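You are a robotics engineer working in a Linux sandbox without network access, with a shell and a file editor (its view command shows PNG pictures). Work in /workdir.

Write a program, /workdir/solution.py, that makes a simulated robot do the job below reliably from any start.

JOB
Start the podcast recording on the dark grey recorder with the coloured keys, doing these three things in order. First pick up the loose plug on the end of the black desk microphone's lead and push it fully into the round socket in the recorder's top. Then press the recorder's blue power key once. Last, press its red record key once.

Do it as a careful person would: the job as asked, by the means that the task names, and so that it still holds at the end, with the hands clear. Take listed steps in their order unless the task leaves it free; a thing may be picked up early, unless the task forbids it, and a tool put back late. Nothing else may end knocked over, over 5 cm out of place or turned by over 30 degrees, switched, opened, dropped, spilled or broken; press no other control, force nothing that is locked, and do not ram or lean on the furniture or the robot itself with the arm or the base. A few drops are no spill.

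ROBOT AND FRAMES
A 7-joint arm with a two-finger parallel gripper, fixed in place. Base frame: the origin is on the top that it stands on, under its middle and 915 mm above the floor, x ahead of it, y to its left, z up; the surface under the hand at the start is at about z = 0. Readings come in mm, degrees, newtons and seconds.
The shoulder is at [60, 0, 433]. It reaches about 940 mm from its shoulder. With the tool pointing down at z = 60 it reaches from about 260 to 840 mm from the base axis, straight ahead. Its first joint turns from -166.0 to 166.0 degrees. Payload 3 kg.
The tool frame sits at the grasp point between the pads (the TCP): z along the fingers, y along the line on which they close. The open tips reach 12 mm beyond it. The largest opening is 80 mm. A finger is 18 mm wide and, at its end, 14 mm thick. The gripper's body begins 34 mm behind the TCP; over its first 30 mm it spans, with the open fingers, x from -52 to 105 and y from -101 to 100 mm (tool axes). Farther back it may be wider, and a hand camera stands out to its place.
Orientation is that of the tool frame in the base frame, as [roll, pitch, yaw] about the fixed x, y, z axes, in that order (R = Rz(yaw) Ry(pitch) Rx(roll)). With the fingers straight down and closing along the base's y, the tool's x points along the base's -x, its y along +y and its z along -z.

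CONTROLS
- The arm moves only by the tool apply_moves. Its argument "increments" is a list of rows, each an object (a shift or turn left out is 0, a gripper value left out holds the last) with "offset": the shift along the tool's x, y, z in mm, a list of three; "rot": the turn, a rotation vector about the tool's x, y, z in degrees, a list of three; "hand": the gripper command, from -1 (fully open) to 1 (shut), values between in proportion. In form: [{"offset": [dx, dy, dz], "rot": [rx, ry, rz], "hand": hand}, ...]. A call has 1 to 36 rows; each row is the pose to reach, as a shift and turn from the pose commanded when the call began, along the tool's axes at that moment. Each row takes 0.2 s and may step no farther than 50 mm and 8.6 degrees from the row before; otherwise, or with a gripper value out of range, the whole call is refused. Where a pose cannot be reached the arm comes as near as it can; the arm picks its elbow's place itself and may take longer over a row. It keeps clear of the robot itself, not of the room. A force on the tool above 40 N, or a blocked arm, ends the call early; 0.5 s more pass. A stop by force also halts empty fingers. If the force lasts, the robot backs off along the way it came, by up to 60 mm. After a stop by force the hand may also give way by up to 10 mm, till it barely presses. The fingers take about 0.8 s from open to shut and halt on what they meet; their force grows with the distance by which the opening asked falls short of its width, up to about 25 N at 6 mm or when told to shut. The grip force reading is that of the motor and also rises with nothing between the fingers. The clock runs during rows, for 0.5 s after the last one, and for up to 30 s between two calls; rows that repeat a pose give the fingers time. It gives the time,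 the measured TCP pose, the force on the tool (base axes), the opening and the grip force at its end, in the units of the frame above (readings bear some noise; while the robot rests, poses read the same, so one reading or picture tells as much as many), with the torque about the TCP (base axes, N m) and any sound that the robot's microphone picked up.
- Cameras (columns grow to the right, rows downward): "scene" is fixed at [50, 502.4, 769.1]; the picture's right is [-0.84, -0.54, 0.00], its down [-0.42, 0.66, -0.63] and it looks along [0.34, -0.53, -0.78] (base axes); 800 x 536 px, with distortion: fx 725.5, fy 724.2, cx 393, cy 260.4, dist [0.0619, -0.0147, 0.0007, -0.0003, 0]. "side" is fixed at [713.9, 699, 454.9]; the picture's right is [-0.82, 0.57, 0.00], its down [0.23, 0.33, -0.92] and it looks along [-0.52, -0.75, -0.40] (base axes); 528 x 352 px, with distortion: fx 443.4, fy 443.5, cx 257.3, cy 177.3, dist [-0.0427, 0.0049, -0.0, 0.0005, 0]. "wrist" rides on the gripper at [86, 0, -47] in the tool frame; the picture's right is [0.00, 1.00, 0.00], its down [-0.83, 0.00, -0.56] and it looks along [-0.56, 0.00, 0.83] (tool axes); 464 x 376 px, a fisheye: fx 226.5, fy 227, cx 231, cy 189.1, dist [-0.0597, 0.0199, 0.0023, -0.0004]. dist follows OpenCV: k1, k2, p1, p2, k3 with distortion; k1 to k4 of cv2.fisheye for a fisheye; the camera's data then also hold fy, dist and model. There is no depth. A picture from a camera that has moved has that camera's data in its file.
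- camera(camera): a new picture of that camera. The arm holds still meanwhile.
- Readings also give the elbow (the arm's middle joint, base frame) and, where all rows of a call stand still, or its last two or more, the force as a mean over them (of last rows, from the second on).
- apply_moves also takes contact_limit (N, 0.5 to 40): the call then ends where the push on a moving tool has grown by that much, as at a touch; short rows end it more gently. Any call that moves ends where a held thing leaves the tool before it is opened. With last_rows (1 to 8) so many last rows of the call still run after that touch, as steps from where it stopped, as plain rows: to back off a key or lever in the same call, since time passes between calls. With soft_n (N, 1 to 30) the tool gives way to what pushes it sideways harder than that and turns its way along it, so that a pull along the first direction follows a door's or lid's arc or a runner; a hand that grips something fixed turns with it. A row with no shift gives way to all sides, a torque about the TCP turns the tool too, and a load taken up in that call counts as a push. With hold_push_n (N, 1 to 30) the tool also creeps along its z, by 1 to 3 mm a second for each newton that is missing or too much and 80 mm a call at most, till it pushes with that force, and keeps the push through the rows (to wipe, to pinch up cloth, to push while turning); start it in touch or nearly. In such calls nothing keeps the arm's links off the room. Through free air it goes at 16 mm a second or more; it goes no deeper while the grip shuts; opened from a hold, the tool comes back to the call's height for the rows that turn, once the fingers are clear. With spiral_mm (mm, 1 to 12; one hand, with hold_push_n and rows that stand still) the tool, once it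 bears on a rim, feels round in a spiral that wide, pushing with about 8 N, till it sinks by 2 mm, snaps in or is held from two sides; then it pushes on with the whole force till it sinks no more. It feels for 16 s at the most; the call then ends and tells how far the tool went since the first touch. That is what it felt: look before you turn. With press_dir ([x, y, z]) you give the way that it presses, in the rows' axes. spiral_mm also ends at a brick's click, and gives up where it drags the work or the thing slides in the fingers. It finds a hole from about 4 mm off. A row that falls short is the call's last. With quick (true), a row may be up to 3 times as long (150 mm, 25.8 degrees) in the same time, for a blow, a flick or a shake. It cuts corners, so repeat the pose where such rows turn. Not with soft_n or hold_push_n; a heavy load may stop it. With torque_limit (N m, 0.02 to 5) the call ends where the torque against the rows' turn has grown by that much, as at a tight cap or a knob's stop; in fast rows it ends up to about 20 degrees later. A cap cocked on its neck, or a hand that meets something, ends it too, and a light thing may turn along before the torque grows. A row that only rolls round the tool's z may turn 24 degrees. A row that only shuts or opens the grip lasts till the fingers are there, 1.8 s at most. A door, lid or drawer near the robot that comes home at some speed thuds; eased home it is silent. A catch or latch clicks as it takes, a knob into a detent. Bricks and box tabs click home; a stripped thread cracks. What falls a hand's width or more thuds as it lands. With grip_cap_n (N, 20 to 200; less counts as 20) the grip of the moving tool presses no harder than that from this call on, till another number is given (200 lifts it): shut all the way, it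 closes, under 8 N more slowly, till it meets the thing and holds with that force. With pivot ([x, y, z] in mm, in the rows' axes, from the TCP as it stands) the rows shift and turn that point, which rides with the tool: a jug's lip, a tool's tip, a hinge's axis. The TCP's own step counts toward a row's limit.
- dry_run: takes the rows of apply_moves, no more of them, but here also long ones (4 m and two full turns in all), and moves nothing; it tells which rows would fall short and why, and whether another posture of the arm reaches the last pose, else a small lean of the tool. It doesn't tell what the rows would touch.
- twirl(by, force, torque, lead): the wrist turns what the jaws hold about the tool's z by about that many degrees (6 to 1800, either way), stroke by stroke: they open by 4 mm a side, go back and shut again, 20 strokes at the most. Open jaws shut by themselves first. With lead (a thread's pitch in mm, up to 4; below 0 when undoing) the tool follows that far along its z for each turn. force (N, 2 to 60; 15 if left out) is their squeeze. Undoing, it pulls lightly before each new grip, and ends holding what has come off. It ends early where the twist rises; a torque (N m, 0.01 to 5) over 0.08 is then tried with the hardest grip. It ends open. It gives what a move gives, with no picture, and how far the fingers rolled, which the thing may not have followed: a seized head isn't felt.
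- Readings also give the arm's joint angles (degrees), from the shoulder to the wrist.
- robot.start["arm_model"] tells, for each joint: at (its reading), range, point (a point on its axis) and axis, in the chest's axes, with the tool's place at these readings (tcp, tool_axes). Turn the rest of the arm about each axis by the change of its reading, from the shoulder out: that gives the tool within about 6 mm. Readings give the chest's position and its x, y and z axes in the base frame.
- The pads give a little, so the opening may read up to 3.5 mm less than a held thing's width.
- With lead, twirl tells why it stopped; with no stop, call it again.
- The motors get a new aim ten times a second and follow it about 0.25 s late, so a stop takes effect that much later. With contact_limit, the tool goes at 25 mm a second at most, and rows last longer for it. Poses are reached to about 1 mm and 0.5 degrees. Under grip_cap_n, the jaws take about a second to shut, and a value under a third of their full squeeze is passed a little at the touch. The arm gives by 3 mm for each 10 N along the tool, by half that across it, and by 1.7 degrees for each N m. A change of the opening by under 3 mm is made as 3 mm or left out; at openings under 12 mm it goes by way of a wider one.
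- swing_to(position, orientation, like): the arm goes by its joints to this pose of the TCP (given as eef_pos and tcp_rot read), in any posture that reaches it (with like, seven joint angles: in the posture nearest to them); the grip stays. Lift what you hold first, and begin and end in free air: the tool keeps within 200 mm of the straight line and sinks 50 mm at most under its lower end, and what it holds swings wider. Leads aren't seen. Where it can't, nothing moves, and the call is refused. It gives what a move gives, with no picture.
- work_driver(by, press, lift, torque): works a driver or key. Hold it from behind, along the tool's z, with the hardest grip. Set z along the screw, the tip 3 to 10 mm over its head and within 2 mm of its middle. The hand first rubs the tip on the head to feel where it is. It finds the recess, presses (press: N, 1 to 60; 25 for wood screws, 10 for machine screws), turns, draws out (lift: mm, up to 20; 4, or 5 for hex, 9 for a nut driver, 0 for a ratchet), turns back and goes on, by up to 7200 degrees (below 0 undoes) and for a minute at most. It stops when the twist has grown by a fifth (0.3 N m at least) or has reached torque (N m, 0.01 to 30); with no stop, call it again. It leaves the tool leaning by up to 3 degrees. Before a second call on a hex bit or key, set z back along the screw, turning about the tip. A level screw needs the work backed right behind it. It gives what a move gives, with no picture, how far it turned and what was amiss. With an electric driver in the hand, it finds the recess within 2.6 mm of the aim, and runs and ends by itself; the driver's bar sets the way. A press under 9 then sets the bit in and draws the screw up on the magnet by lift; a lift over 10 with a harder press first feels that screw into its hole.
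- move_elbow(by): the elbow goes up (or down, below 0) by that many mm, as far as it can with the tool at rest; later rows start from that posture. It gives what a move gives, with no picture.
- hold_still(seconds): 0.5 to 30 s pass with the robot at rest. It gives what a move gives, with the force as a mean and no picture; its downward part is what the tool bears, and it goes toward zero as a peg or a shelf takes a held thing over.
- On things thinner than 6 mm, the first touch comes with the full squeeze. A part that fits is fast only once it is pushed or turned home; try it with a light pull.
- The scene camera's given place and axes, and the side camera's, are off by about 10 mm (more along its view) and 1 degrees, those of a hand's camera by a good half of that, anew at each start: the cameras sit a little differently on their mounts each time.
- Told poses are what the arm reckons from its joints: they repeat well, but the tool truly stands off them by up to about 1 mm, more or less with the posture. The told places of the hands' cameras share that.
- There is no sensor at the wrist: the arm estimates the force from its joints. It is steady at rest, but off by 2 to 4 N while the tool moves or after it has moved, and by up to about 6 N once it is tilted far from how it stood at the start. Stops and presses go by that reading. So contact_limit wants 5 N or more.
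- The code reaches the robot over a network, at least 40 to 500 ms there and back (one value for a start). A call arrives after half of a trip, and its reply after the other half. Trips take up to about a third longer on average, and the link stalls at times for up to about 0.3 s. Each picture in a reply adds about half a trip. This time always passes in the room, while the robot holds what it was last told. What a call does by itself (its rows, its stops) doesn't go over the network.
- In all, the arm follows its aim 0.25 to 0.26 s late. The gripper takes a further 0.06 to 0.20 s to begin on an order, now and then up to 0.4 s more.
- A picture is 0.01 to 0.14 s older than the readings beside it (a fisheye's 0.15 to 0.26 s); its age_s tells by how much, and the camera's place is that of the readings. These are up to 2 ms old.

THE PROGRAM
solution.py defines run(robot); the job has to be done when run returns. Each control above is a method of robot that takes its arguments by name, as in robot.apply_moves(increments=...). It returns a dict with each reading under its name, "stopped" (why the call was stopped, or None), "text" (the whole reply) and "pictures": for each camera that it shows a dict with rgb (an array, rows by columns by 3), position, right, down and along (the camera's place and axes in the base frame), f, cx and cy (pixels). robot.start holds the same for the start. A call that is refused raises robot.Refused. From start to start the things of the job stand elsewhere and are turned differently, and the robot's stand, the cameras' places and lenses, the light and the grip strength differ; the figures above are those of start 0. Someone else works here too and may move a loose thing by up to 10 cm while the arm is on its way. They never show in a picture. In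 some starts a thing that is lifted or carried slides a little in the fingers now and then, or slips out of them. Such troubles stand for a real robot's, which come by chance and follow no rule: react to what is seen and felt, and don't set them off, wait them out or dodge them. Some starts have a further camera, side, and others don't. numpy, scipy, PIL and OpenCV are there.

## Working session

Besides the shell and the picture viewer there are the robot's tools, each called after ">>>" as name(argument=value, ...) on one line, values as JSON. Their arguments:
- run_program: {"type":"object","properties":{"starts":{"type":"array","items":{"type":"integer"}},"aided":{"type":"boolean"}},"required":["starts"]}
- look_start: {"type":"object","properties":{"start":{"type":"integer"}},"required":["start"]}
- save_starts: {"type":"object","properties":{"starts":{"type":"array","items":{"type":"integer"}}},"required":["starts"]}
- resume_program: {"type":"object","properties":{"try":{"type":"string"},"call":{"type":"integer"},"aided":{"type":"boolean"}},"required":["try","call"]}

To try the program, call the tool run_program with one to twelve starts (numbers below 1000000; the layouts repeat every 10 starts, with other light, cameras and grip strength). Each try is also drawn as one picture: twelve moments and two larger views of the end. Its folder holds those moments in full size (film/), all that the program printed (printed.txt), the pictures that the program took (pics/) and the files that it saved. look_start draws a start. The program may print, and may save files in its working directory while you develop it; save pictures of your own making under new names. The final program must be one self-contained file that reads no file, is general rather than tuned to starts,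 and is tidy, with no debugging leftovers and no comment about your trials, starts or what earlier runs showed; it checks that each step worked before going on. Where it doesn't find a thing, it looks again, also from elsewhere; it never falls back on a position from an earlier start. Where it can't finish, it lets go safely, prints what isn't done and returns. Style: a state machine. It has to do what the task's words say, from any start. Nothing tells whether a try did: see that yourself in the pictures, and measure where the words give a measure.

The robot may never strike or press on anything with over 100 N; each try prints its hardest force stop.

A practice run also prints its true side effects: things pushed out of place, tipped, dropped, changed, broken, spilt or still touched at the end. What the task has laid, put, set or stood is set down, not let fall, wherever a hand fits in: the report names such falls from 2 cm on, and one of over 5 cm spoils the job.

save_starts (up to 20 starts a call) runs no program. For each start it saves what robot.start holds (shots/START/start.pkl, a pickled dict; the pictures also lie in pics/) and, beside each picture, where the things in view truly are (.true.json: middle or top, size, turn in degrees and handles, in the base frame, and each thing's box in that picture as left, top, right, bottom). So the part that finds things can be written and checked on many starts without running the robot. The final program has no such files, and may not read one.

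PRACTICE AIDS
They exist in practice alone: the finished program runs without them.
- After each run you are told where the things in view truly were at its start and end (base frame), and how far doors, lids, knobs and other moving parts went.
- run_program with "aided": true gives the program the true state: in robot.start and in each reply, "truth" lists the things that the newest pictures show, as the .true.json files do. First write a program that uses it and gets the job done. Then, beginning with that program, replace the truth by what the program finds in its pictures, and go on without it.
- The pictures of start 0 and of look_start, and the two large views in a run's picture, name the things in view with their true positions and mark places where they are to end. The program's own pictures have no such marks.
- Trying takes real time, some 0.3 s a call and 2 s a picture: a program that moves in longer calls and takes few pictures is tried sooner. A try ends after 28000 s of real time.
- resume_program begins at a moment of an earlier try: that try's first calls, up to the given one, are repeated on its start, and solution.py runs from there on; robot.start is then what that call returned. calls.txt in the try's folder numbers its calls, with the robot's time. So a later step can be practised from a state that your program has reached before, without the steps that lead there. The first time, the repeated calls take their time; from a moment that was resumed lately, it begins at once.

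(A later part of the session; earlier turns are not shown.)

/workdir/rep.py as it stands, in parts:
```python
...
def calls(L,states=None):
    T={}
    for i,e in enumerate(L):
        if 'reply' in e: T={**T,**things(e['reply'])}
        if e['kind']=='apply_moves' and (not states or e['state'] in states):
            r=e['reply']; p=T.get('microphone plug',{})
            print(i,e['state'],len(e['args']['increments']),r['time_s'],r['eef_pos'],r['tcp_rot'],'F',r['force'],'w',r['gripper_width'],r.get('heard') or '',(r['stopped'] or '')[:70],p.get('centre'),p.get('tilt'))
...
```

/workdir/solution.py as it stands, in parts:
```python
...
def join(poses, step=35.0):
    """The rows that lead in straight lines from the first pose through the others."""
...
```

View /workdir/view/end37.png

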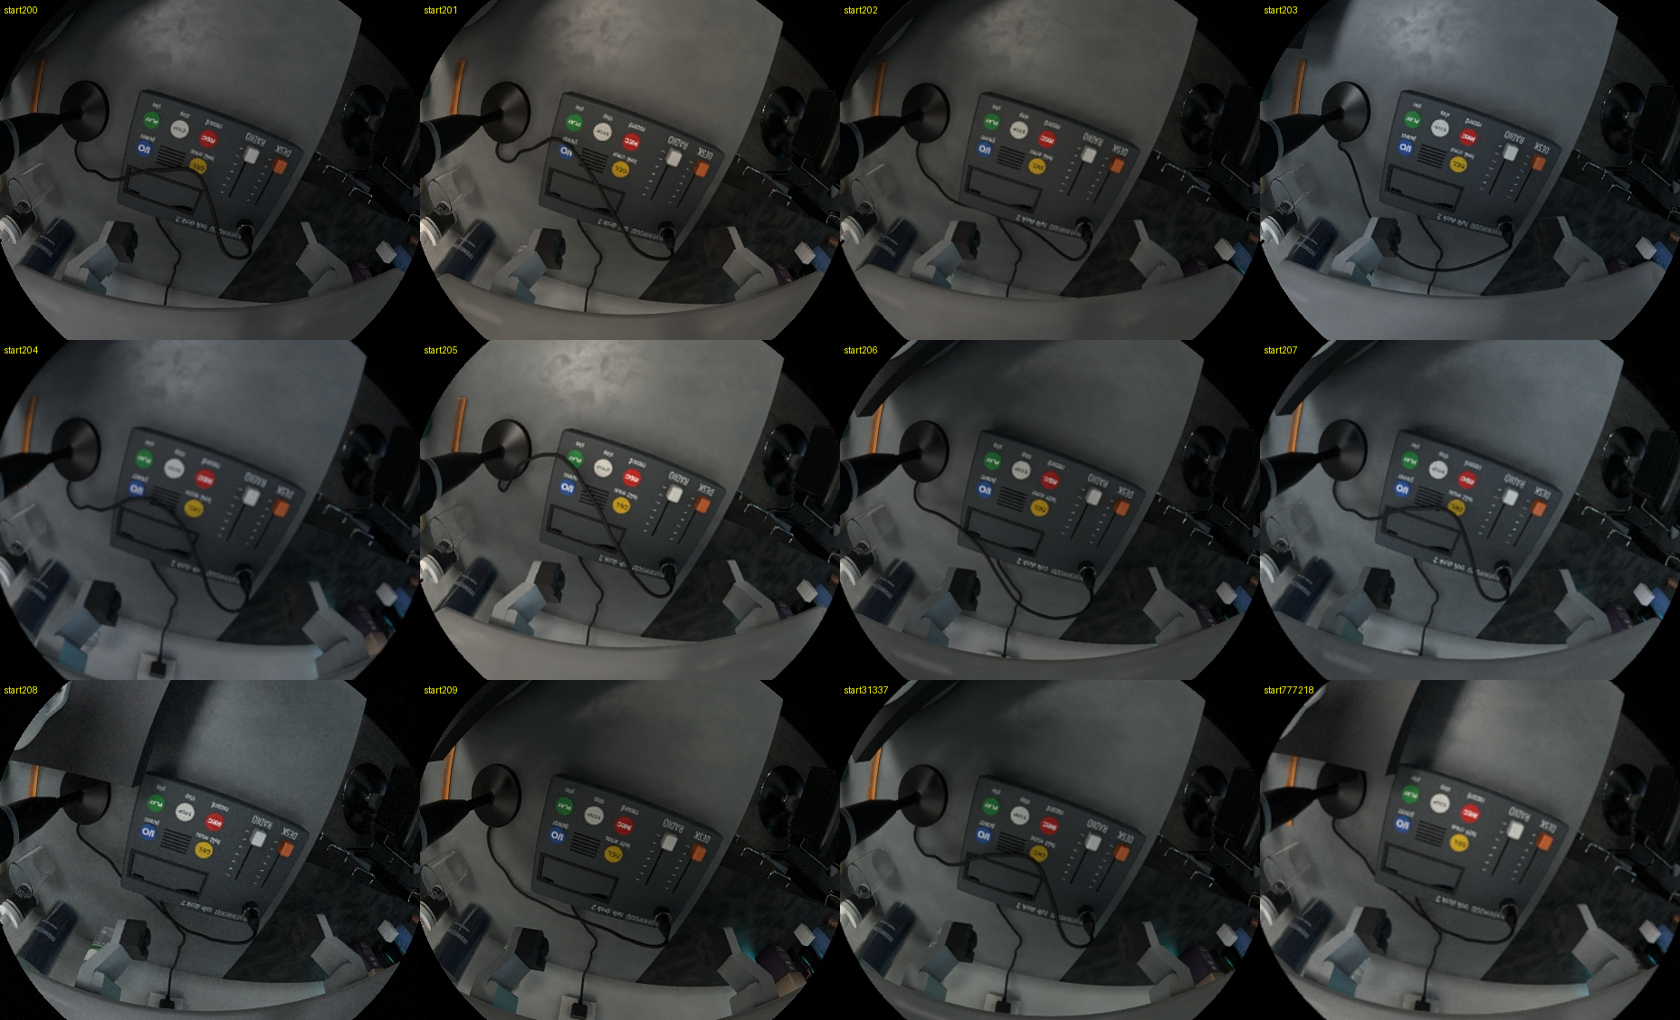

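>>> run_program(starts=[210,211,212,213,214,215,216,217,218,219,52842,640005])

```text
start 210: the program ran to its end; ended at 162 s after 81 calls; force stops 0; side effects: none; picture: runs/038_start210/film.png
truly, at the start (base frame, mm): microphone plug middle [283.0, 266.0, 25.0], turned 177.0 degrees; podcast recorder middle [467.0, 142.0, 30.0], turned -135.0 degrees; recorder power key middle [387.0, 87.0, 44.0], slid to -0.0 (shut 0.0, open 2.0); record key middle [414.0, 173.0, 44.0], slid to -0.0 (shut 0.0, open 2.0); desk fader middle [486.0, 249.0, 51.0], slid to 0.0 (shut 0.0, open 70.0); radio fader middle [455.0, 217.0, 51.0], slid to 0.0 (shut 0.0, open 70.0); stop key middle [385.0, 145.0, 44.0], slid to -0.0 (shut 0.0, open 2.0); erase key middle [443.0, 144.0, 44.0], slid to -0.0 (shut 0.0, open 2.0); play key middle [357.0, 117.0, 44.0], slid to -0.0 (shut 0.0, open 2.0); foam windscreen middle [279.0, -3.0, 212.0], turned -135.0 degrees; desk microphone cord middle [313.0, 100.0, 23.0]
truly, at the end (base frame, mm): microphone plug middle [569.0, 166.0, 70.0], turned -141.0 degrees; podcast recorder middle [467.0, 141.0, 30.0], turned -135.0 degrees; recorder power key middle [387.0, 87.0, 44.0], slid to -0.0 (shut 0.0, open 2.0); record key middle [414.0, 173.0, 44.0], slid to -0.0 (shut 0.0, open 2.0); radio fader middle [455.0, 217.0, 51.0], slid to 0.0 (shut 0.0, open 70.0); erase key middle [443.0, 144.0, 44.0], slid to -0.0 (shut 0.0, open 2.0); stop key middle [385.0, 145.0, 44.0], slid to -0.0 (shut 0.0, open 2.0); desk microphone cord middle [440.0, 67.0, 58.0]; play key middle [357.0, 117.0, 44.0], slid to -0.0 (shut 0.0, open 2.0); desk fader middle [487.0, 249.0, 51.0], slid to 0.0 (shut 0.0, open 70.0); foam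 windscreen middle [279.0, -3.0, 212.0], turned -135.0 degrees; desk microphone middle [279.0, -3.0, 108.0], turned -135.0 degrees; lid middle [566.0, -170.0, 210.0], turned -135.0 degrees; podcast recorder cord middle [643.0, -31.0, 20.0]; water bottle middle [566.0, -170.0, 107.0], turned -135.0 degrees; tool cabinet top drawer middle [273.0, 144.0, -150.0], slid to 0.0 (shut 0.0, open 430.0)
truly, parts that move: recorder power key slides from 0 (shut) to 2 (open) mm: -0 at the start, -0 to -0 on the way, -0 at the end; record key slides from 0 (shut) to 2 (open) mm: -0 at the start, -0 to -0 on the way, -0 at the end; desk fader slides from 0 (shut) to 70 (open) mm: 0 at the start, 0 to 0 on the way, 0 at the end; radio fader slides from 0 (shut) to 70 (open) mm: 0 at the start, 0 to 0 on the way, 0 at the end; stop key slides from 0 (shut) to 2 (open) mm: -0 at the start, -0 to -0 on the way, -0 at the end; erase key slides from 0 (shut) to 2 (open) mm: -0 at the start, -0 to -0 on the way, -0 at the end; play key slides from 0 (shut) to 2 (open) mm: -0 at the start, -0 to -0 on the way, -0 at the end; tool cabinet top drawer slides from 0 (shut) to 430 (open) mm: 0 at the start, 0 to 0 on the way, 0 at the end
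The microphone is plugged in, and the power key and the record key have each been pressed once.

start 211: the program ran to its end; ended at 151 s after 82 calls; force stops 0; side effects: none; picture: runs/038_start211/film.png
truly, at the start (base frame, mm): microphone plug middle [254.0, 250.0, 26.0], turned -165.0 degrees; podcast recorder middle [502.0, 106.0, 30.0], turned -135.0 degrees; recorder power key middle [422.0, 52.0, 44.0], slid to -0.0 (shut 0.0, open 2.0); record key middle [449.0, 138.0, 44.0], slid to -0.0 (shut 0.0, open 2.0); foam windscreen middle [315.0, -39.0, 212.0], turned -135.0 degrees; lid middle [601.0, -205.0, 210.0], turned -135.0 degrees; shop pomade tin middle [516.0, -247.0, 491.0], turned -135.0 degrees; shop pomade tin lid middle [516.0, -247.0, 500.0], turned -135.0 degrees; erase key middle [479.0, 108.0, 44.0], slid to -0.0 (shut 0.0, open 2.0); stop key middle [421.0, 110.0, 44.0], slid to -0.0 (shut 0.0, open 2.0); play key middle [392.0, 81.0, 44.0], slid to -0.0 (shut 0.0, open 2.0); desk microphone middle [315.0, -39.0, 108.0], turned -135.0 degrees; radio fader middle [490.0, 182.0, 51.0], slid to 0.0 (shut 0.0, open 70.0); bench disinfectant jar lid middle [502.0, -290.0, 256.0], turned -135.0 degrees; desk fader middle [522.0, 214.0, 51.0], slid to 0.0 (shut 0.0, open 70.0); mirror light switch middle [860.0, -40.0, 285.0], turned to 8.0 degrees (shut -8.0, open 8.0)
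truly, at the end (base frame, mm): microphone plug middle [604.0, 131.0, 70.0], turned -154.0 degrees; podcast recorder middle [502.0, 106.0, 30.0], turned -135.0 degrees; recorder power key middle [422.0, 52.0, 44.0], slid to -0.0 (shut 0.0, open 2.0); record key middle [449.0, 138.0, 44.0], slid to -0.0 (shut 0.0, open 2.0); radio fader middle [490.0, 182.0, 51.0], slid to 0.0 (shut 0.0, open 70.0); erase key middle [479.0, 108.0, 44.0], slid to -0.0 (shut 0.0, open 2.0); stop key middle [421.0, 110.0, 44.0], slid to -0.0 (shut 0.0, open 2.0); play key middle [392.0, 81.0, 44.0], slid to -0.0 (shut 0.0, open 2.0); desk fader middle [522.0, 214.0, 51.0], slid to 0.0 (shut 0.0, open 70.0); desk microphone cord middle [487.0, 17.0, 62.0]; foam windscreen middle [315.0, -39.0, 212.0], turned -135.0 degrees; desk microphone middle [315.0, -39.0, 108.0], turned -135.0 degrees; lid middle [601.0, -205.0, 210.0], turned -135.0 degrees; podcast recorder cord middle [679.0, -66.0, 20.0]; water bottle middle [601.0, -205.0, 107.0], turned -135.0 degrees; tool cabinet top drawer middle [308.0, 109.0, -150.0], slid to 0.0 (shut 0.0, open 430.0)
truly, parts that move: recorder power key slides from 0 (shut) to 2 (open) mm: -0 at the start, -0 to -0 on the way, -0 at the end; record key slides from 0 (shut) to 2 (open) mm: -0 at the start, -0 to -0 on the way, -0 at the end; erase key slides from 0 (shut) to 2 (open) mm: -0 at the start, -0 to -0 on the way, -0 at the end; stop key slides from 0 (shut) to 2 (open) mm: -0 at the start, -0 to -0 on the way, -0 at the end; play key slides from 0 (shut) to 2 (open) mm: -0 at the start, -0 to -0 on the way, -0 at the end; radio fader slides from 0 (shut) to 70 (open) mm: 0 at the start, 0 to 0 on the way, 0 at the end; desk fader slides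 from 0 (shut) to 70 (open) mm: 0 at the start, 0 to 0 on the way, 0 at the end; mirror light switch turns from -8 (shut) to 8 (open) degrees: 8 at the start, 8 to 8 on the way, 8 at the end
The microphone is plugged in, and the power key and the record key have each been pressed once.

start 212: the program ran to its end; ended at 160 s after 95 calls; force stops 0; side effects: none; picture: runs/038_start212/film.png
truly, at the start (base frame, mm): microphone plug middle [252.0, 213.0, 25.0], turned 45.0 degrees; podcast recorder middle [467.0, 142.0, 30.0], turned -135.0 degrees; recorder power key middle [387.0, 87.0, 44.0], slid to -0.0 (shut 0.0, open 2.0); record key middle [414.0, 173.0, 44.0], slid to -0.0 (shut 0.0, open 2.0); foam windscreen middle [279.0, -3.0, 212.0], turned -135.0 degrees; lid middle [566.0, -170.0, 210.0], turned -135.0 degrees; erase key middle [443.0, 144.0, 44.0], slid to -0.0 (shut 0.0, open 2.0); bench disinfectant jar lid middle [467.0, -254.0, 256.0], turned -135.0 degrees; desk microphone cord middle [350.0, 87.0, 45.0]; water bottle middle [566.0, -170.0, 107.0], turned -135.0 degrees; desk microphone middle [279.0, -3.0, 108.0], turned -135.0 degrees; stop key middle [385.0, 145.0, 44.0], slid to -0.0 (shut 0.0, open 2.0); play key middle [357.0, 117.0, 44.0], slid to -0.0 (shut 0.0, open 2.0); radio fader middle [455.0, 217.0, 51.0], slid to 0.0 (shut 0.0, open 70.0); podcast recorder plug middle [734.0, -98.0, 130.0], turned -135.0 degrees; podcast recorder cord middle [643.0, -31.0, 20.0]
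truly, at the end (base frame, mm): microphone plug middle [568.0, 167.0, 70.0], turned -75.0 degrees; podcast recorder middle [467.0, 142.0, 30.0], turned -135.0 degrees; recorder power key middle [387.0, 87.0, 44.0], slid to -0.0 (shut 0.0, open 2.0); record key middle [414.0, 173.0, 44.0], slid to -0.0 (shut 0.0, open 2.0); radio fader middle [455.0, 217.0, 51.0], slid to 0.0 (shut 0.0, open 70.0); erase key middle [443.0, 144.0, 44.0], slid to -0.0 (shut 0.0, open 2.0); stop key middle [385.0, 145.0, 44.0], slid to -0.0 (shut 0.0, open 2.0); play key middle [357.0, 117.0, 44.0], slid to -0.0 (shut 0.0, open 2.0); desk fader middle [486.0, 249.0, 51.0], slid to 0.0 (shut 0.0, open 70.0); foam windscreen middle [279.0, -3.0, 212.0], turned -135.0 degrees; desk microphone cord middle [484.0, 24.0, 40.0]; desk microphone middle [279.0, -3.0, 108.0], turned -135.0 degrees; lid middle [566.0, -170.0, 210.0], turned -135.0 degrees; podcast recorder cord middle [643.0, -31.0, 20.0]; water bottle middle [566.0, -170.0, 107.0], turned -135.0 degrees; podcast recorder plug middle [734.0, -98.0, 130.0], turned -135.0 degrees
truly, parts that move: recorder power key slides from 0 (shut) to 2 (open) mm: -0 at the start, -0 to -0 on the way, -0 at the end; record key slides from 0 (shut) to 2 (open) mm: -0 at the start, -0 to -0 on the way, -0 at the end; erase key slides from 0 (shut) to 2 (open) mm: -0 at the start, -0 to -0 on the way, -0 at the end; stop key slides from 0 (shut) to 2 (open) mm: -0 at the start, -0 to -0 on the way, -0 at the end; play key slides from 0 (shut) to 2 (open) mm: -0 at the start, -0 to -0 on the way, -0 at the end; radio fader slides from 0 (shut) to 70 (open) mm: 0 at the start, 0 to 0 on the way, 0 at the end; desk fader slides from 0 (shut) to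 70 (open) mm: 0 at the start, 0 to 0 on the way, 0 at the end; green spray bottle trigger turns from 0 (shut) to 20 (open) degrees: -0 at the start, -0 to -0 on the way, -0 at the end
The microphone is plugged in, and the power key and the record key have each been pressed once.

start 213: the program ran to its end; ended at 160 s after 80 calls; force stops 0; side effects: none; picture: runs/038_start213/film.png
truly, at the start (base frame, mm): microphone plug middle [56.0, 642.0, 27.0], turned 174.0 degrees; podcast recorder middle [280.0, 530.0, 30.0], turned -90.0 degrees; recorder power key middle [262.0, 435.0, 44.0], slid to -0.0 (shut 0.0, open 2.0); record key middle [220.0, 515.0, 44.0], slid to -0.0 (shut 0.0, open 2.0); radio fader middle [218.0, 575.0, 51.0], slid to 0.0 (shut 0.0, open 70.0); desk microphone cord middle [207.0, 476.0, 46.0]; foam windscreen middle [250.0, 295.0, 212.0], turned -90.0 degrees; desk fader middle [218.0, 620.0, 51.0], slid to 0.0 (shut 0.0, open 70.0); stop key middle [220.0, 475.0, 44.0], slid to -0.0 (shut 0.0, open 2.0); play key middle [220.0, 435.0, 44.0], slid to -0.0 (shut 0.0, open 2.0)
truly, at the end (base frame, mm): microphone plug middle [335.0, 620.0, 70.0], turned 166.0 degrees; podcast recorder middle [280.0, 530.0, 30.0], turned -90.0 degrees; recorder power key middle [262.0, 435.0, 44.0], slid to -0.0 (shut 0.0, open 2.0); record key middle [220.0, 515.0, 44.0], slid to -0.0 (shut 0.0, open 2.0); radio fader middle [218.0, 575.0, 51.0], slid to 0.0 (shut 0.0, open 70.0); erase key middle [262.0, 515.0, 44.0], slid to -0.0 (shut 0.0, open 2.0); stop key middle [220.0, 475.0, 44.0], slid to -0.0 (shut 0.0, open 2.0); play key middle [220.0, 435.0, 44.0], slid to -0.0 (shut 0.0, open 2.0); desk fader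 middle [218.0, 620.0, 51.0], slid to 0.0 (shut 0.0, open 70.0); foam windscreen middle [250.0, 295.0, 212.0], turned -90.0 degrees; desk microphone cord middle [385.0, 458.0, 73.0]; desk microphone middle [250.0, 295.0, 108.0], turned -90.0 degrees; lid middle [570.0, 380.0, 210.0], turned -90.0 degrees; podcast recorder cord middle [527.0, 533.0, 20.0]; water bottle middle [570.0, 380.0, 107.0], turned -90.0 degrees; podcast recorder plug middle [638.0, 550.0, 130.0], turned -90.0 degrees
truly, parts that move: recorder power key slides from 0 (shut) to 2 (open) mm: -0 at the start, -0 to -0 on the way, -0 at the end; record key slides from 0 (shut) to 2 (open) mm: -0 at the start, -0 to -0 on the way, -0 at the end; radio fader slides from 0 (shut) to 70 (open) mm: 0 at the start, 0 to 0 on the way, 0 at the end; desk fader slides from 0 (shut) to 70 (open) mm: 0 at the start, 0 to 0 on the way, 0 at the end; stop key slides from 0 (shut) to 2 (open) mm: -0 at the start, -0 to -0 on the way, -0 at the end; play key slides from 0 (shut) to 2 (open) mm: -0 at the start, -0 to -0 on the way, -0 at the end; erase key slides from 0 (shut) to 2 (open) mm: -0 at the start, -0 to -0 on the way, -0 at the end
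The microphone is plugged in, and the power key and the record key have each been pressed once.

start 214: the program ran to its end; ended at 167 s after 97 calls; force stops 0; side effects: none; picture: runs/038_start214/film.png
truly, at the start (base frame, mm): microphone plug middle [288.0, 227.0, 25.0], turned 50.0 degrees; podcast recorder middle [502.0, 106.0, 30.0], turned -135.0 degrees; recorder power key middle [422.0, 52.0, 44.0], slid to -0.0 (shut 0.0, open 2.0); record key middle [449.0, 138.0, 44.0], slid to -0.0 (shut 0.0, open 2.0); foam windscreen middle [315.0, -39.0, 212.0], turned -135.0 degrees; green spray bottle trigger middle [143.0, -250.0, 190.0], turned to -0.0 degrees (shut 0.0, open 20.0); bench disinfectant jar lid middle [502.0, -290.0, 256.0], turned -135.0 degrees; desk microphone middle [315.0, -39.0, 108.0], turned -135.0 degrees; neck brush middle [230.0, -265.0, 65.0], turned -135.0 degrees; styling gel jar pump middle [399.0, -391.0, 162.0], slid to -0.0 (shut 0.0, open 14.0); glass middle [364.0, -237.0, 46.0], turned -135.0 degrees; lid middle [601.0, -205.0, 210.0], turned -135.0 degrees; bench disinfectant jar middle [502.0, -290.0, 118.0], turned -135.0 degrees; cutting comb middle [223.0, -152.0, 2.0], turned -45.0 degrees; green spray bottle middle [113.0, -237.0, 117.0], turned 155.0 degrees; desk microphone cord middle [371.0, 76.0, 44.0]
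truly, at the end (base frame, mm): microphone plug middle [604.0, 131.0, 70.0], turned -60.0 degrees; podcast recorder middle [502.0, 106.0, 30.0], turned -135.0 degrees; recorder power key middle [422.0, 52.0, 44.0], slid to -0.0 (shut 0.0, open 2.0); record key middle [449.0, 138.0, 44.0], slid to -0.0 (shut 0.0, open 2.0); radio fader middle [490.0, 182.0, 51.0], slid to 0.0 (shut 0.0, open 70.0); erase key middle [479.0, 108.0, 44.0], slid to -0.0 (shut 0.0, open 2.0); stop key middle [421.0, 110.0, 44.0], slid to -0.0 (shut 0.0, open 2.0); play key middle [392.0, 81.0, 44.0], slid to -0.0 (shut 0.0, open 2.0); desk microphone cord middle [479.0, 30.0, 57.0]; desk fader middle [522.0, 214.0, 51.0], slid to 0.0 (shut 0.0, open 70.0); foam windscreen middle [315.0, -39.0, 212.0], turned -135.0 degrees; desk microphone middle [315.0, -39.0, 108.0], turned -135.0 degrees; lid middle [601.0, -205.0, 210.0], turned -135.0 degrees; podcast recorder cord middle [679.0, -67.0, 20.0]; water bottle middle [601.0, -205.0, 107.0], turned -135.0 degrees; podcast recorder plug middle [769.0, -133.0, 130.0], turned -135.0 degrees
truly, parts that move: recorder power key slides from 0 (shut) to 2 (open) mm: -0 at the start, -0 to -0 on the way, -0 at the end; record key slides from 0 (shut) to 2 (open) mm: -0 at the start, -0 to -0 on the way, -0 at the end; green spray bottle trigger turns from 0 (shut) to 20 (open) degrees: -0 at the start, -0 to -0 on the way, -0 at the end; styling gel jar pump slides from 0 (shut) to 14 (open) mm: -0 at the start, -0 to -0 on the way, -0 at the end; radio fader slides from 0 (shut) to 70 (open) mm: 0 at the start, 0 to 0 on the way, 0 at the end; stop key slides from 0 (shut) to 2 (open) mm: -0 at the start, -0 to -0 on the way, -0 at the end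; erase key slides from 0 (shut) to 2 (open) mm: -0 at the start, -0 to -0 on the way, -0 at the end; desk fader slides from 0 (shut) to 70 (open) mm: 0 at the start, 0 to 0 on the way, 0 at the end
The microphone is plugged in, and the power key and the record key have each been pressed once.

start 215: the program ran to its end; ended at 158 s after 82 calls; force stops 0; side effects: none; picture: runs/038_start215/film.png
truly, at the start (base frame, mm): microphone plug middle [297.0, 409.0, 25.0], turned 39.0 degrees; podcast recorder middle [643.0, 248.0, 30.0], turned -135.0 degrees; recorder power key middle [564.0, 193.0, 44.0], slid to -0.0 (shut 0.0, open 2.0); record key middle [590.0, 279.0, 44.0], slid to -0.0 (shut 0.0, open 2.0); foam windscreen middle [456.0, 103.0, 212.0], turned -135.0 degrees; desk microphone middle [456.0, 103.0, 108.0], turned -135.0 degrees; desk microphone cord middle [418.0, 234.0, 34.0]; play key middle [534.0, 223.0, 44.0], slid to -0.0 (shut 0.0, open 2.0); stop key middle [562.0, 251.0, 44.0], slid to -0.0 (shut 0.0, open 2.0); erase key middle [620.0, 250.0, 44.0], slid to -0.0 (shut 0.0, open 2.0); radio fader middle [631.0, 323.0, 51.0], slid to 0.0 (shut 0.0, open 70.0); green spray bottle trigger middle [284.0, -109.0, 190.0], turned to -0.0 degrees (shut 0.0, open 20.0); desk fader middle [663.0, 355.0, 51.0], slid to 0.0 (shut 0.0, open 70.0); bench disinfectant jar lid middle [643.0, -148.0, 256.0], turned -135.0 degrees; cutting comb middle [364.0, -11.0, 2.0], turned -45.0 degrees; lid middle [742.0, -63.0, 210.0], turned -135.0 degrees
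truly, at the end (base frame, mm): microphone plug middle [746.0, 272.0, 70.0], turned -31.0 degrees; podcast recorder middle [643.0, 248.0, 30.0], turned -135.0 degrees; recorder power key middle [564.0, 193.0, 44.0], slid to -0.0 (shut 0.0, open 2.0); record key middle [590.0, 279.0, 44.0], slid to -0.0 (shut 0.0, open 2.0); radio fader middle [631.0, 323.0, 51.0], slid to 0.0 (shut 0.0, open 70.0); erase key middle [620.0, 250.0, 44.0], slid to -0.0 (shut 0.0, open 2.0); stop key middle [562.0, 251.0, 44.0], slid to -0.0 (shut 0.0, open 2.0); desk microphone cord middle [588.0, 188.0, 60.0]; play key middle [534.0, 223.0, 44.0], slid to -0.0 (shut 0.0, open 2.0); desk fader middle [663.0, 355.0, 51.0], slid to 0.0 (shut 0.0, open 70.0); foam windscreen middle [456.0, 103.0, 212.0], turned -135.0 degrees; desk microphone middle [456.0, 103.0, 108.0], turned -135.0 degrees; lid middle [742.0, -63.0, 210.0], turned -135.0 degrees; podcast recorder cord middle [820.0, 75.0, 20.0]; water bottle middle [742.0, -63.0, 107.0], turned -135.0 degrees; tool cabinet top drawer middle [450.0, 251.0, -150.0], slid to 0.0 (shut 0.0, open 430.0)
truly, parts that move: recorder power key slides from 0 (shut) to 2 (open) mm: -0 at the start, -0 to -0 on the way, -0 at the end; record key slides from 0 (shut) to 2 (open) mm: -0 at the start, -0 to -0 on the way, -0 at the end; play key slides from 0 (shut) to 2 (open) mm: -0 at the start, -0 to -0 on the way, -0 at the end; stop key slides from 0 (shut) to 2 (open) mm: -0 at the start, -0 to -0 on the way, -0 at the end; erase key slides from 0 (shut) to 2 (open) mm: -0 at the start, -0 to -0 on the way, -0 at the end; radio fader slides from 0 (shut) to 70 (open) mm: 0 at the start, 0 to 0 on the way, 0 at the end; green spray bottle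 trigger turns from 0 (shut) to 20 (open) degrees: -0 at the start, -0 to -0 on the way, -0 at the end; desk fader slides from 0 (shut) to 70 (open) mm: 0 at the start, 0 to 0 on the way, 0 at the end
The microphone is plugged in, and the power key and the record key have each been pressed once.

start 216: the program ran to its end; ended at 181 s after 84 calls; force stops 0; side effects: none; picture: runs/038_start216/film.png
truly, at the start (base frame, mm): microphone plug middle [336.0, 211.0, 25.0], turned 69.0 degrees; podcast recorder middle [431.0, 35.0, 30.0], turned -135.0 degrees; recorder power key middle [351.0, -19.0, 44.0], slid to -0.0 (shut 0.0, open 2.0); record key middle [378.0, 67.0, 44.0], slid to -0.0 (shut 0.0, open 2.0); foam windscreen middle [244.0, -110.0, 212.0], turned -135.0 degrees; lid middle [530.0, -276.0, 210.0], turned -135.0 degrees; erase key middle [408.0, 37.0, 44.0], slid to -0.0 (shut 0.0, open 2.0); mirror light switch middle [789.0, -110.0, 285.0], turned to 8.0 degrees (shut -8.0, open 8.0); radio fader middle [419.0, 111.0, 51.0], slid to 0.0 (shut 0.0, open 70.0); desk microphone cord middle [341.0, 17.0, 52.0]; desk fader middle [451.0, 143.0, 51.0], slid to 0.0 (shut 0.0, open 70.0); stop key middle [350.0, 39.0, 44.0], slid to -0.0 (shut 0.0, open 2.0); play key middle [322.0, 11.0, 44.0], slid to -0.0 (shut 0.0, open 2.0); podcast recorder plug middle [699.0, -204.0, 130.0], turned -135.0 degrees; desk microphone middle [244.0, -110.0, 108.0], turned -135.0 degrees; bench disinfectant jar lid middle [431.0, -361.0, 256.0], turned -135.0 degrees
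truly, at the end (base frame, mm): microphone plug middle [534.0, 60.0, 70.0], turned 21.0 degrees; podcast recorder middle [431.0, 35.0, 30.0], turned -135.0 degrees; recorder power key middle [352.0, -19.0, 44.0], slid to -0.0 (shut 0.0, open 2.0); record key middle [378.0, 67.0, 44.0], slid to -0.0 (shut 0.0, open 2.0); radio fader middle [419.0, 111.0, 51.0], slid to 0.0 (shut 0.0, open 70.0); erase key middle [408.0, 38.0, 44.0], slid to -0.0 (shut 0.0, open 2.0); stop key middle [350.0, 39.0, 44.0], slid to -0.0 (shut 0.0, open 2.0); play key middle [322.0, 11.0, 44.0], slid to -0.0 (shut 0.0, open 2.0); desk fader middle [451.0, 143.0, 51.0], slid to 0.0 (shut 0.0, open 70.0); desk microphone cord middle [442.0, -67.0, 72.0]; foam windscreen middle [244.0, -110.0, 212.0], turned -135.0 degrees; desk microphone middle [244.0, -110.0, 108.0], turned -135.0 degrees; lid middle [530.0, -276.0, 210.0], turned -135.0 degrees; podcast recorder cord middle [608.0, -137.0, 20.0]; water bottle middle [530.0, -276.0, 107.0], turned -135.0 degrees; tool cabinet top drawer middle [237.0, 38.0, -150.0], slid to 0.0 (shut 0.0, open 430.0)
truly, parts that move: recorder power key slides from 0 (shut) to 2 (open) mm: -0 at the start, -0 to -0 on the way, -0 at the end; record key slides from 0 (shut) to 2 (open) mm: -0 at the start, -0 to -0 on the way, -0 at the end; erase key slides from 0 (shut) to 2 (open) mm: -0 at the start, -0 to -0 on the way, -0 at the end; mirror light switch turns from -8 (shut) to 8 (open) degrees: 8 at the start, 8 to 8 on the way, 8 at the end; radio fader slides from 0 (shut) to 70 (open) mm: 0 at the start, 0 to 0 on the way, 0 at the end; desk fader slides from 0 (shut) to 70 (open) mm: 0 at the start, 0 to 0 on the way, 0 at the end; stop key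 slides from 0 (shut) to 2 (open) mm: -0 at the start, -0 to -0 on the way, -0 at the end; play key slides from 0 (shut) to 2 (open) mm: -0 at the start, -0 to -0 on the way, -0 at the end
The microphone is plugged in, and the power key and the record key have each been pressed once.

start 217: the program ran to its end; ended at 169 s after 81 calls; force stops 0; side effects: none; picture: runs/038_start217/film.png
truly, at the start (base frame, mm): microphone plug middle [240.0, 165.0, 25.0], turned -167.0 degrees; podcast recorder middle [431.0, 35.0, 30.0], turned -135.0 degrees; recorder power key middle [351.0, -19.0, 44.0], slid to -0.0 (shut 0.0, open 2.0); record key middle [378.0, 67.0, 44.0], slid to -0.0 (shut 0.0, open 2.0); desk fader middle [451.0, 143.0, 51.0], slid to 0.0 (shut 0.0, open 70.0); radio fader middle [419.0, 111.0, 51.0], slid to 0.0 (shut 0.0, open 70.0)
truly, at the end (base frame, mm): microphone plug middle [534.0, 60.0, 70.0], turned -137.0 degrees; podcast recorder middle [431.0, 35.0, 30.0], turned -135.0 degrees; recorder power key middle [351.0, -19.0, 44.0], slid to -0.0 (shut 0.0, open 2.0); record key middle [378.0, 67.0, 44.0], slid to -0.0 (shut 0.0, open 2.0); radio fader middle [419.0, 111.0, 51.0], slid to 0.0 (shut 0.0, open 70.0); erase key middle [408.0, 38.0, 44.0], slid to -0.0 (shut 0.0, open 2.0); stop key middle [350.0, 39.0, 44.0], slid to -0.0 (shut 0.0, open 2.0); desk microphone cord middle [403.0, -39.0, 59.0]; play key middle [322.0, 11.0, 44.0], slid to -0.0 (shut 0.0, open 2.0); desk fader middle [451.0, 143.0, 51.0], slid to 0.0 (shut 0.0, open 70.0); foam windscreen middle [244.0, -110.0, 212.0], turned -135.0 degrees; desk microphone middle [244.0, -110.0, 108.0], turned -135.0 degrees; lid middle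 [530.0, -276.0, 210.0], turned -135.0 degrees; podcast recorder cord middle [608.0, -137.0, 20.0]; water bottle middle [530.0, -276.0, 107.0], turned -135.0 degrees; tool cabinet top drawer middle [237.0, 38.0, -150.0], slid to 0.0 (shut 0.0, open 430.0)
truly, parts that move: recorder power key slides from 0 (shut) to 2 (open) mm: -0 at the start, -0 to -0 on the way, -0 at the end; record key slides from 0 (shut) to 2 (open) mm: -0 at the start, -0 to -0 on the way, -0 at the end; desk fader slides from 0 (shut) to 70 (open) mm: 0 at the start, 0 to 0 on the way, 0 at the end; radio fader slides from 0 (shut) to 70 (open) mm: 0 at the start, 0 to 0 on the way, 0 at the end; stop key slides from 0 (shut) to 2 (open) mm: -0 at the start, -0 to -0 on the way, -0 at the end; erase key slides from 0 (shut) to 2 (open) mm: -0 at the start, -0 to -0 on the way, -0 at the end; play key slides from 0 (shut) to 2 (open) mm: -0 at the start, -0 to -0 on the way, -0 at the end; tool cabinet top drawer slides from 0 (shut) to 430 (open) mm: 0 at the start, 0 to 0 on the way, 0 at the end
The microphone is plugged in, and the power key and the record key have each been pressed once.

start 218: the program ran to its end; ended at 156 s after 80 calls; force stops 0; side effects: none; picture: runs/038_start218/film.png
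truly, at the start (base frame, mm): microphone plug middle [64.0, 460.0, 25.0], turned -1.0 degrees; podcast recorder middle [230.0, 330.0, 30.0], turned -90.0 degrees; recorder power key middle [212.0, 235.0, 44.0], slid to -0.0 (shut 0.0, open 2.0); record key middle [170.0, 315.0, 44.0], slid to -0.0 (shut 0.0, open 2.0); radio fader middle [168.0, 375.0, 51.0], slid to 0.0 (shut 0.0, open 70.0); desk fader middle [168.0, 420.0, 51.0], slid to 0.0 (shut 0.0, open 70.0); erase key middle [212.0, 315.0, 44.0], slid to -0.0 (shut 0.0, open 2.0); desk microphone cord middle [182.0, 278.0, 46.0]; stop key middle [170.0, 275.0, 44.0], slid to -0.0 (shut 0.0, open 2.0); foam windscreen middle [200.0, 95.0, 212.0], turned -90.0 degrees; play key middle [170.0, 235.0, 44.0], slid to -0.0 (shut 0.0, open 2.0); desk microphone middle [200.0, 95.0, 108.0], turned -90.0 degrees; lid middle [520.0, 180.0, 210.0], turned -90.0 degrees; mirror light switch middle [586.0, 480.0, 285.0], turned to 8.0 degrees (shut -8.0, open 8.0); podcast recorder cord middle [477.0, 333.0, 20.0]; podcast recorder plug middle [588.0, 350.0, 130.0], turned -90.0 degrees
truly, at the end (base frame, mm): microphone plug middle [285.0, 420.0, 70.0], turned -9.0 degrees; podcast recorder middle [230.0, 330.0, 30.0], turned -90.0 degrees; recorder power key middle [212.0, 235.0, 44.0], slid to -0.0 (shut 0.0, open 2.0); record key middle [170.0, 315.0, 44.0], slid to -0.0 (shut 0.0, open 2.0); radio fader middle [168.0, 375.0, 51.0], slid to 0.0 (shut 0.0, open 70.0); erase key middle [212.0, 315.0, 44.0], slid to -0.0 (shut 0.0, open 2.0); stop key middle [170.0, 275.0, 44.0], slid to -0.0 (shut 0.0, open 2.0); play key middle [170.0, 235.0, 44.0], slid to -0.0 (shut 0.0, open 2.0); desk fader middle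 [168.0, 420.0, 51.0], slid to 0.0 (shut 0.0, open 70.0); foam windscreen middle [200.0, 95.0, 212.0], turned -90.0 degrees; desk microphone cord middle [337.0, 263.0, 44.0]; desk microphone middle [200.0, 95.0, 108.0], turned -90.0 degrees; lid middle [520.0, 180.0, 210.0], turned -90.0 degrees; podcast recorder cord middle [477.0, 333.0, 20.0]; water bottle middle [520.0, 180.0, 107.0], turned -90.0 degrees; tool cabinet top drawer middle [91.0, 195.0, -150.0], slid to 0.0 (shut 0.0, open 430.0)
truly, parts that move: recorder power key slides from 0 (shut) to 2 (open) mm: -0 at the start, -0 to -0 on the way, -0 at the end; record key slides from 0 (shut) to 2 (open) mm: -0 at the start, -0 to -0 on the way, -0 at the end; radio fader slides from 0 (shut) to 70 (open) mm: 0 at the start, 0 to 0 on the way, 0 at the end; desk fader slides from 0 (shut) to 70 (open) mm: 0 at the start, 0 to 0 on the way, 0 at the end; erase key slides from 0 (shut) to 2 (open) mm: -0 at the start, -0 to -0 on the way, -0 at the end; stop key slides from 0 (shut) to 2 (open) mm: -0 at the start, -0 to -0 on the way, -0 at the end; play key slides from 0 (shut) to 2 (open) mm: -0 at the start, -0 to -0 on the way, -0 at the end; mirror light switch turns from -8 (shut) to 8 (open) degrees: 8 at the start, 8 to 8 on the way, 8 at the end
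The microphone is plugged in, and the power key and the record key have each been pressed once.

start 219: the program ran to its end; ended at 161 s after 75 calls; force stops 0; side effects: none; picture: runs/038_start219/film.png
truly, at the start (base frame, mm): microphone plug middle [476.0, 99.0, 68.0], turned -166.0 degrees; podcast recorder middle [431.0, 35.0, 30.0], turned -135.0 degrees; recorder power key middle [351.0, -19.0, 44.0], slid to -0.0 (shut 0.0, open 2.0); record key middle [378.0, 67.0, 44.0], slid to -0.0 (shut 0.0, open 2.0); desk fader middle [451.0, 143.0, 51.0], slid to 0.0 (shut 0.0, open 70.0); radio fader middle [419.0, 111.0, 51.0], slid to 0.0 (shut 0.0, open 70.0); stop key middle [350.0, 39.0, 44.0], slid to -0.0 (shut 0.0, open 2.0); erase key middle [408.0, 37.0, 44.0], slid to -0.0 (shut 0.0, open 2.0)
truly, at the end (base frame, mm): microphone plug middle [534.0, 60.0, 70.0], turned -128.0 degrees; podcast recorder middle [431.0, 35.0, 30.0], turned -135.0 degrees; recorder power key middle [351.0, -19.0, 44.0], slid to -0.0 (shut 0.0, open 2.0); record key middle [378.0, 67.0, 44.0], slid to -0.0 (shut 0.0, open 2.0); radio fader middle [419.0, 111.0, 51.0], slid to 0.0 (shut 0.0, open 70.0); erase key middle [408.0, 37.0, 44.0], slid to -0.0 (shut 0.0, open 2.0); stop key middle [350.0, 39.0, 44.0], slid to -0.0 (shut 0.0, open 2.0); play key middle [322.0, 11.0, 44.0], slid to -0.0 (shut 0.0, open 2.0); desk fader middle [451.0, 143.0, 51.0], slid to 0.0 (shut 0.0, open 70.0); foam windscreen middle [244.0, -110.0, 212.0], turned -135.0 degrees; desk microphone cord middle [440.0, -92.0, 43.0]; desk microphone middle [244.0, -110.0, 108.0], turned -135.0 degrees; lid middle [530.0, -276.0, 210.0], turned -135.0 degrees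; podcast recorder cord middle [608.0, -137.0, 20.0]; water bottle middle [530.0, -276.0, 107.0], turned -135.0 degrees; tool cabinet top drawer middle [237.0, 38.0, -150.0], slid to 0.0 (shut 0.0, open 430.0)
truly, parts that move: recorder power key slides from 0 (shut) to 2 (open) mm: -0 at the start, -0 to -0 on the way, -0 at the end; record key slides from 0 (shut) to 2 (open) mm: -0 at the start, -0 to -0 on the way, -0 at the end; desk fader slides from 0 (shut) to 70 (open) mm: 0 at the start, 0 to 0 on the way, 0 at the end; radio fader slides from 0 (shut) to 70 (open) mm: 0 at the start, 0 to 0 on the way, 0 at the end; stop key slides from 0 (shut) to 2 (open) mm: -0 at the start, -0 to -0 on the way, -0 at the end; erase key slides from 0 (shut) to 2 (open) mm: -0 at the start, -0 to -0 on the way, -0 at the end; play key slides from 0 (shut) to 2 (open) mm: -0 at the start, -0 to -0 on the way, -0 at the end; tool cabinet top drawer slides from 0 (shut) to 430 (open) mm: 0 at the start, 0 to 0 on the way, 0 at the end
The microphone is plugged in, and the power key and the record key have each been pressed once.

start 52842: the program ran to its end; ended at 145 s after 81 calls; force stops 0; side effects: none; picture: runs/038_start52842/film.png
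truly, at the start (base frame, mm): microphone plug middle [252.0, 213.0, 25.0], turned 45.0 degrees; podcast recorder middle [467.0, 142.0, 30.0], turned -135.0 degrees; recorder power key middle [387.0, 87.0, 44.0], slid to -0.0 (shut 0.0, open 2.0); record key middle [414.0, 173.0, 44.0], slid to -0.0 (shut 0.0, open 2.0); foam windscreen middle [279.0, -3.0, 212.0], turned -135.0 degrees; shop pomade tin middle [481.0, -212.0, 491.0], turned -135.0 degrees; lid middle [566.0, -170.0, 210.0], turned -135.0 degrees; shop pomade tin lid middle [481.0, -212.0, 500.0], turned -135.0 degrees; disinfectant refill bottle middle [601.0, -106.0, 576.0], turned -135.0 degrees; bench disinfectant jar lid middle [467.0, -254.0, 256.0], turned -135.0 degrees; desk microphone middle [279.0, -3.0, 108.0], turned -135.0 degrees; desk microphone cord middle [350.0, 87.0, 45.0]; play key middle [357.0, 117.0, 44.0], slid to -0.0 (shut 0.0, open 2.0); erase key middle [443.0, 144.0, 44.0], slid to -0.0 (shut 0.0, open 2.0); water bottle middle [566.0, -170.0, 107.0], turned -135.0 degrees; stop key middle [385.0, 145.0, 44.0], slid to -0.0 (shut 0.0, open 2.0)
truly, at the end (base frame, mm): microphone plug middle [569.0, 166.0, 70.0], turned -70.0 degrees; podcast recorder middle [467.0, 141.0, 30.0], turned -135.0 degrees; recorder power key middle [387.0, 87.0, 44.0], slid to -0.0 (shut 0.0, open 2.0); record key middle [414.0, 173.0, 44.0], slid to -0.0 (shut 0.0, open 2.0); radio fader middle [455.0, 217.0, 51.0], slid to 0.0 (shut 0.0, open 70.0); erase key middle [443.0, 144.0, 44.0], slid to -0.0 (shut 0.0, open 2.0); stop key middle [385.0, 145.0, 44.0], slid to -0.0 (shut 0.0, open 2.0); play key middle [357.0, 117.0, 44.0], slid to -0.0 (shut 0.0, open 2.0); desk fader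 middle [486.0, 249.0, 51.0], slid to 0.0 (shut 0.0, open 70.0); foam windscreen middle [279.0, -3.0, 212.0], turned -135.0 degrees; desk microphone cord middle [485.0, 24.0, 40.0]; desk microphone middle [279.0, -3.0, 108.0], turned -135.0 degrees; lid middle [566.0, -170.0, 210.0], turned -135.0 degrees; podcast recorder cord middle [643.0, -31.0, 20.0]; water bottle middle [566.0, -170.0, 107.0], turned -135.0 degrees; tool cabinet top drawer middle [273.0, 144.0, -150.0], slid to 0.0 (shut 0.0, open 430.0)
truly, parts that move: recorder power key slides from 0 (shut) to 2 (open) mm: -0 at the start, -0 to -0 on the way, -0 at the end; record key slides from 0 (shut) to 2 (open) mm: -0 at the start, -0 to -0 on the way, -0 at the end; play key slides from 0 (shut) to 2 (open) mm: -0 at the start, -0 to -0 on the way, -0 at the end; erase key slides from 0 (shut) to 2 (open) mm: -0 at the start, -0 to -0 on the way, -0 at the end; stop key slides from 0 (shut) to 2 (open) mm: -0 at the start, -0 to -0 on the way, -0 at the end; radio fader slides from 0 (shut) to 70 (open) mm: 0 at the start, 0 to 0 on the way, 0 at the end; desk fader slides from 0 (shut) to 70 (open) mm: 0 at the start, 0 to 0 on the way, 0 at the end; tool cabinet top drawer slides from 0 (shut) to 430 (open) mm: 0 at the start, 0 to 0 on the way, 0 at the end
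The microphone is plugged in, and the power key and the record key have each been pressed once.

start 640005: the program ran to its end; ended at 196 s after 87 calls; force stops 0; side effects: none; picture: runs/038_start640005/film.png
truly, at the start (base frame, mm): microphone plug middle [297.0, 409.0, 25.0], turned 39.0 degrees; podcast recorder middle [643.0, 248.0, 30.0], turned -135.0 degrees; recorder power key middle [564.0, 193.0, 44.0], slid to -0.0 (shut 0.0, open 2.0); record key middle [590.0, 279.0, 44.0], slid to -0.0 (shut 0.0, open 2.0); foam windscreen middle [456.0, 103.0, 212.0], turned -135.0 degrees; play key middle [534.0, 223.0, 44.0], slid to -0.0 (shut 0.0, open 2.0); desk microphone middle [456.0, 103.0, 108.0], turned -135.0 degrees; stop key middle [562.0, 251.0, 44.0], slid to -0.0 (shut 0.0, open 2.0); desk microphone cord middle [418.0, 234.0, 34.0]; erase key middle [620.0, 250.0, 44.0], slid to -0.0 (shut 0.0, open 2.0); radio fader middle [631.0, 323.0, 51.0], slid to 0.0 (shut 0.0, open 70.0); desk fader middle [663.0, 355.0, 51.0], slid to 0.0 (shut 0.0, open 70.0); lid middle [742.0, -63.0, 210.0], turned -135.0 degrees; cutting comb middle [364.0, -11.0, 2.0], turned -45.0 degrees; bench disinfectant jar lid middle [643.0, -148.0, 256.0], turned -135.0 degrees; green spray bottle trigger middle [284.0, -109.0, 190.0], turned to -0.0 degrees (shut 0.0, open 20.0)
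truly, at the end (base frame, mm): microphone plug middle [745.0, 273.0, 70.0], turned -18.0 degrees; podcast recorder middle [643.0, 248.0, 30.0], turned -135.0 degrees; recorder power key middle [564.0, 193.0, 44.0], slid to -0.0 (shut 0.0, open 2.0); record key middle [590.0, 279.0, 44.0], slid to -0.0 (shut 0.0, open 2.0); radio fader middle [631.0, 323.0, 51.0], slid to 0.0 (shut 0.0, open 70.0); erase key middle [620.0, 250.0, 44.0], slid to -0.0 (shut 0.0, open 2.0); stop key middle [562.0, 251.0, 44.0], slid to -0.0 (shut 0.0, open 2.0); desk microphone cord middle [592.0, 185.0, 60.0]; play key middle [534.0, 223.0, 44.0], slid to -0.0 (shut 0.0, open 2.0); desk fader middle [663.0, 355.0, 51.0], slid to 0.0 (shut 0.0, open 70.0); foam windscreen middle [456.0, 103.0, 212.0], turned -135.0 degrees; desk microphone middle [456.0, 103.0, 108.0], turned -135.0 degrees; lid middle [742.0, -63.0, 210.0], turned -135.0 degrees; podcast recorder cord middle [820.0, 75.0, 20.0]; water bottle middle [742.0, -63.0, 107.0], turned -135.0 degrees; tool cabinet top drawer middle [450.0, 251.0, -150.0], slid to 0.0 (shut 0.0, open 430.0)
truly, parts that move: recorder power key slides from 0 (shut) to 2 (open) mm: -0 at the start, -0 to -0 on the way, -0 at the end; record key slides from 0 (shut) to 2 (open) mm: -0 at the start, -0 to -0 on the way, -0 at the end; play key slides from 0 (shut) to 2 (open) mm: -0 at the start, -0 to -0 on the way, -0 at the end; stop key slides from 0 (shut) to 2 (open) mm: -0 at the start, -0 to -0 on the way, -0 at the end; erase key slides from 0 (shut) to 2 (open) mm: -0 at the start, -0 to -0 on the way, -0 at the end; radio fader slides from 0 (shut) to 70 (open) mm: 0 at the start, 0 to 0 on the way, 0 at the end; desk fader slides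 from 0 (shut) to 70 (open) mm: 0 at the start, 0 to 0 on the way, 0 at the end; green spray bottle trigger turns from 0 (shut) to 20 (open) degrees: -0 at the start, -0 to -0 on the way, -0 at the end
The microphone is plugged in, and the power key and the record key have each been pressed once.
```

```bash
cd /workdir && python3 - <<'E'
import glob
for d in sorted(glob.glob('runs/038_start*')):
    L=[l.split() for l in open(d+'/calls.txt')]
    t=[float(l[1]) for l in L]; dur=[t[0]]+[b-a for a,b in zip(t,t[1:])]
    s=''.join('c' if l[3]=='camera' else 'S' if l[3]=='swing_to' else ('P' if x>6.5 else 'm') for l,x in zip(L,dur))
    print(d[9:].ljust(12),len(L),s)
E
md5sum solution.py runs/038_start210/solution.py; ls runs/038_start212/pics | grep wrist.png | tr '\n' ' '; echo; ls runs/038_start214/pics | grep wrist.png| tr '\n' ' '; echo;  ls runs/038_start640005/pics | grep wrist.png| tr '\n' ' '; cat t61.py
```

```text
start210     81 mScScccScScScccSmcmSmcmSmcccmSmcmmmmmmcmmmcmmmmmmmScccmScmmPmmSmcccmScmPmmSmcccSc
start211     82 mScScccScScScccSmcmSmcmSmcccmSmcmmmmmmcmmmmcmmmmmmmmScccmScmPmmSmcccmScmPmmSmcccSc
start212     95 mScScccScScScccScScccScScScccSmcmSmcmSmcccmSmcmmmmmmcmmmmcmmmmmmmScccmScmPmmSmcccmScmPmmSmcccSc
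start213     80 mScScccScScScccSmcmSmcmSmcccmSmcmmmmmmcmmmcmmmmmmmScccmScmPmmSmcccmScmPmmSmcccSc
start214     97 mScScccScScScccSmcmSmcmSmcccmSmcmmmmmmcmmmmcmcmmcmcmmmmmmmScccmScSmcccmScmmPmmSmcccmScmPmmSmcccSc
start215     82 mScScccScScScccSmcmSmcmSmcccmSmcmmmmmmcmmmmcmmmmmmmmScccmScmPmmSmcccmScmPmmSmcccSc
start216     84 mScScccScScScccSmcmSmcmSmcccmSmcmmmmmmcmmmcmmPmPmPmmmmScccmScmPmmSmcccmScmPmmSmcccSc
start217     81 mScScccScScScccSmcmSmcmSmcccmSmcmmmmmmcmmmcmmmPmmmmScccmScmPmmSmcccmScmPmmSmcccSc
start218     80 mScScccScScScccSmcmSmcmSmcccmSmcmmmmmmcmmmcmmmmmmmScccmScmPmmSmcccmScmPmmSmcccSc
start219     75 mScScccScScScccScScScccScmmmmmmcmmmcmmmmmmmScccmmSmcmPmmSmcccmScmPmmSmcccSc
start52842   81 mScScccScScScccSmcmSmcmSmcccmSmcmmmmmmcmmmmcmmmmmmmScccmScmPmmSmcccmScmPmmSmcccSc
start640005  87 mScScccScScScccSmcmSmcmSmcccmSmcmmmmmmcmmmmcmmPmPmPmmmmmmScccmScmPmmSmcccmScmPmmSmcccSc
908da182d5951b942bbb82255781b720  solution.py
908da182d5951b942bbb82255781b720  runs/038_start210/solution.py
000_wrist.png 003_wrist.png 006_wrist.png 010_wrist.png 012_wrist.png 015_wrist.png 019_wrist.png 022_wrist.png 026_wrist.png 028_wrist.png 031_wrist.png 037_wrist.png 042_wrist.png 047_wrist.png 054_wrist.png 063_wrist.png 069_wrist.png 082_wrist.png 087_wrist.png 095_wrist.png 100_wrist.png 108_wrist.png 112_wrist.png 
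000_wrist.png 003_wrist.png 006_wrist.png 010_wrist.png 013_wrist.png 015_wrist.png 021_wrist.png 026_wrist.png 031_wrist.png 038_wrist.png 046_wrist.png 053_wrist.png 055_wrist.png 059_wrist.png 062_wrist.png 074_wrist.png 079_wrist.png 083_wrist.png 088_wrist.png 098_wrist.png 103_wrist.png 111_wrist.png 115_wrist.png 
000_wrist.png 003_wrist.png 006_wrist.png 010_wrist.png 013_wrist.png 015_wrist.png 021_wrist.png 026_wrist.png 031_wrist.png 037_wrist.png 046_wrist.png 053_wrist.png 073_wrist.png 078_wrist.png 086_wrist.png 091_wrist.png 099_wrist.png 103_wrist.png exec(open("rep.py").read().split("if __name__")[0])
ims=[]
for a in sys.argv[1:]:
    s,n=a.split(':'); f=sorted(glob.glob(f'runs/*_start{s}/pics/{n}_wrist.png'))[-1]
    ims.append(lab(gam(cv2.imread(f)[:,:,::-1].copy()),a))
save(tile(ims,4,400))
```

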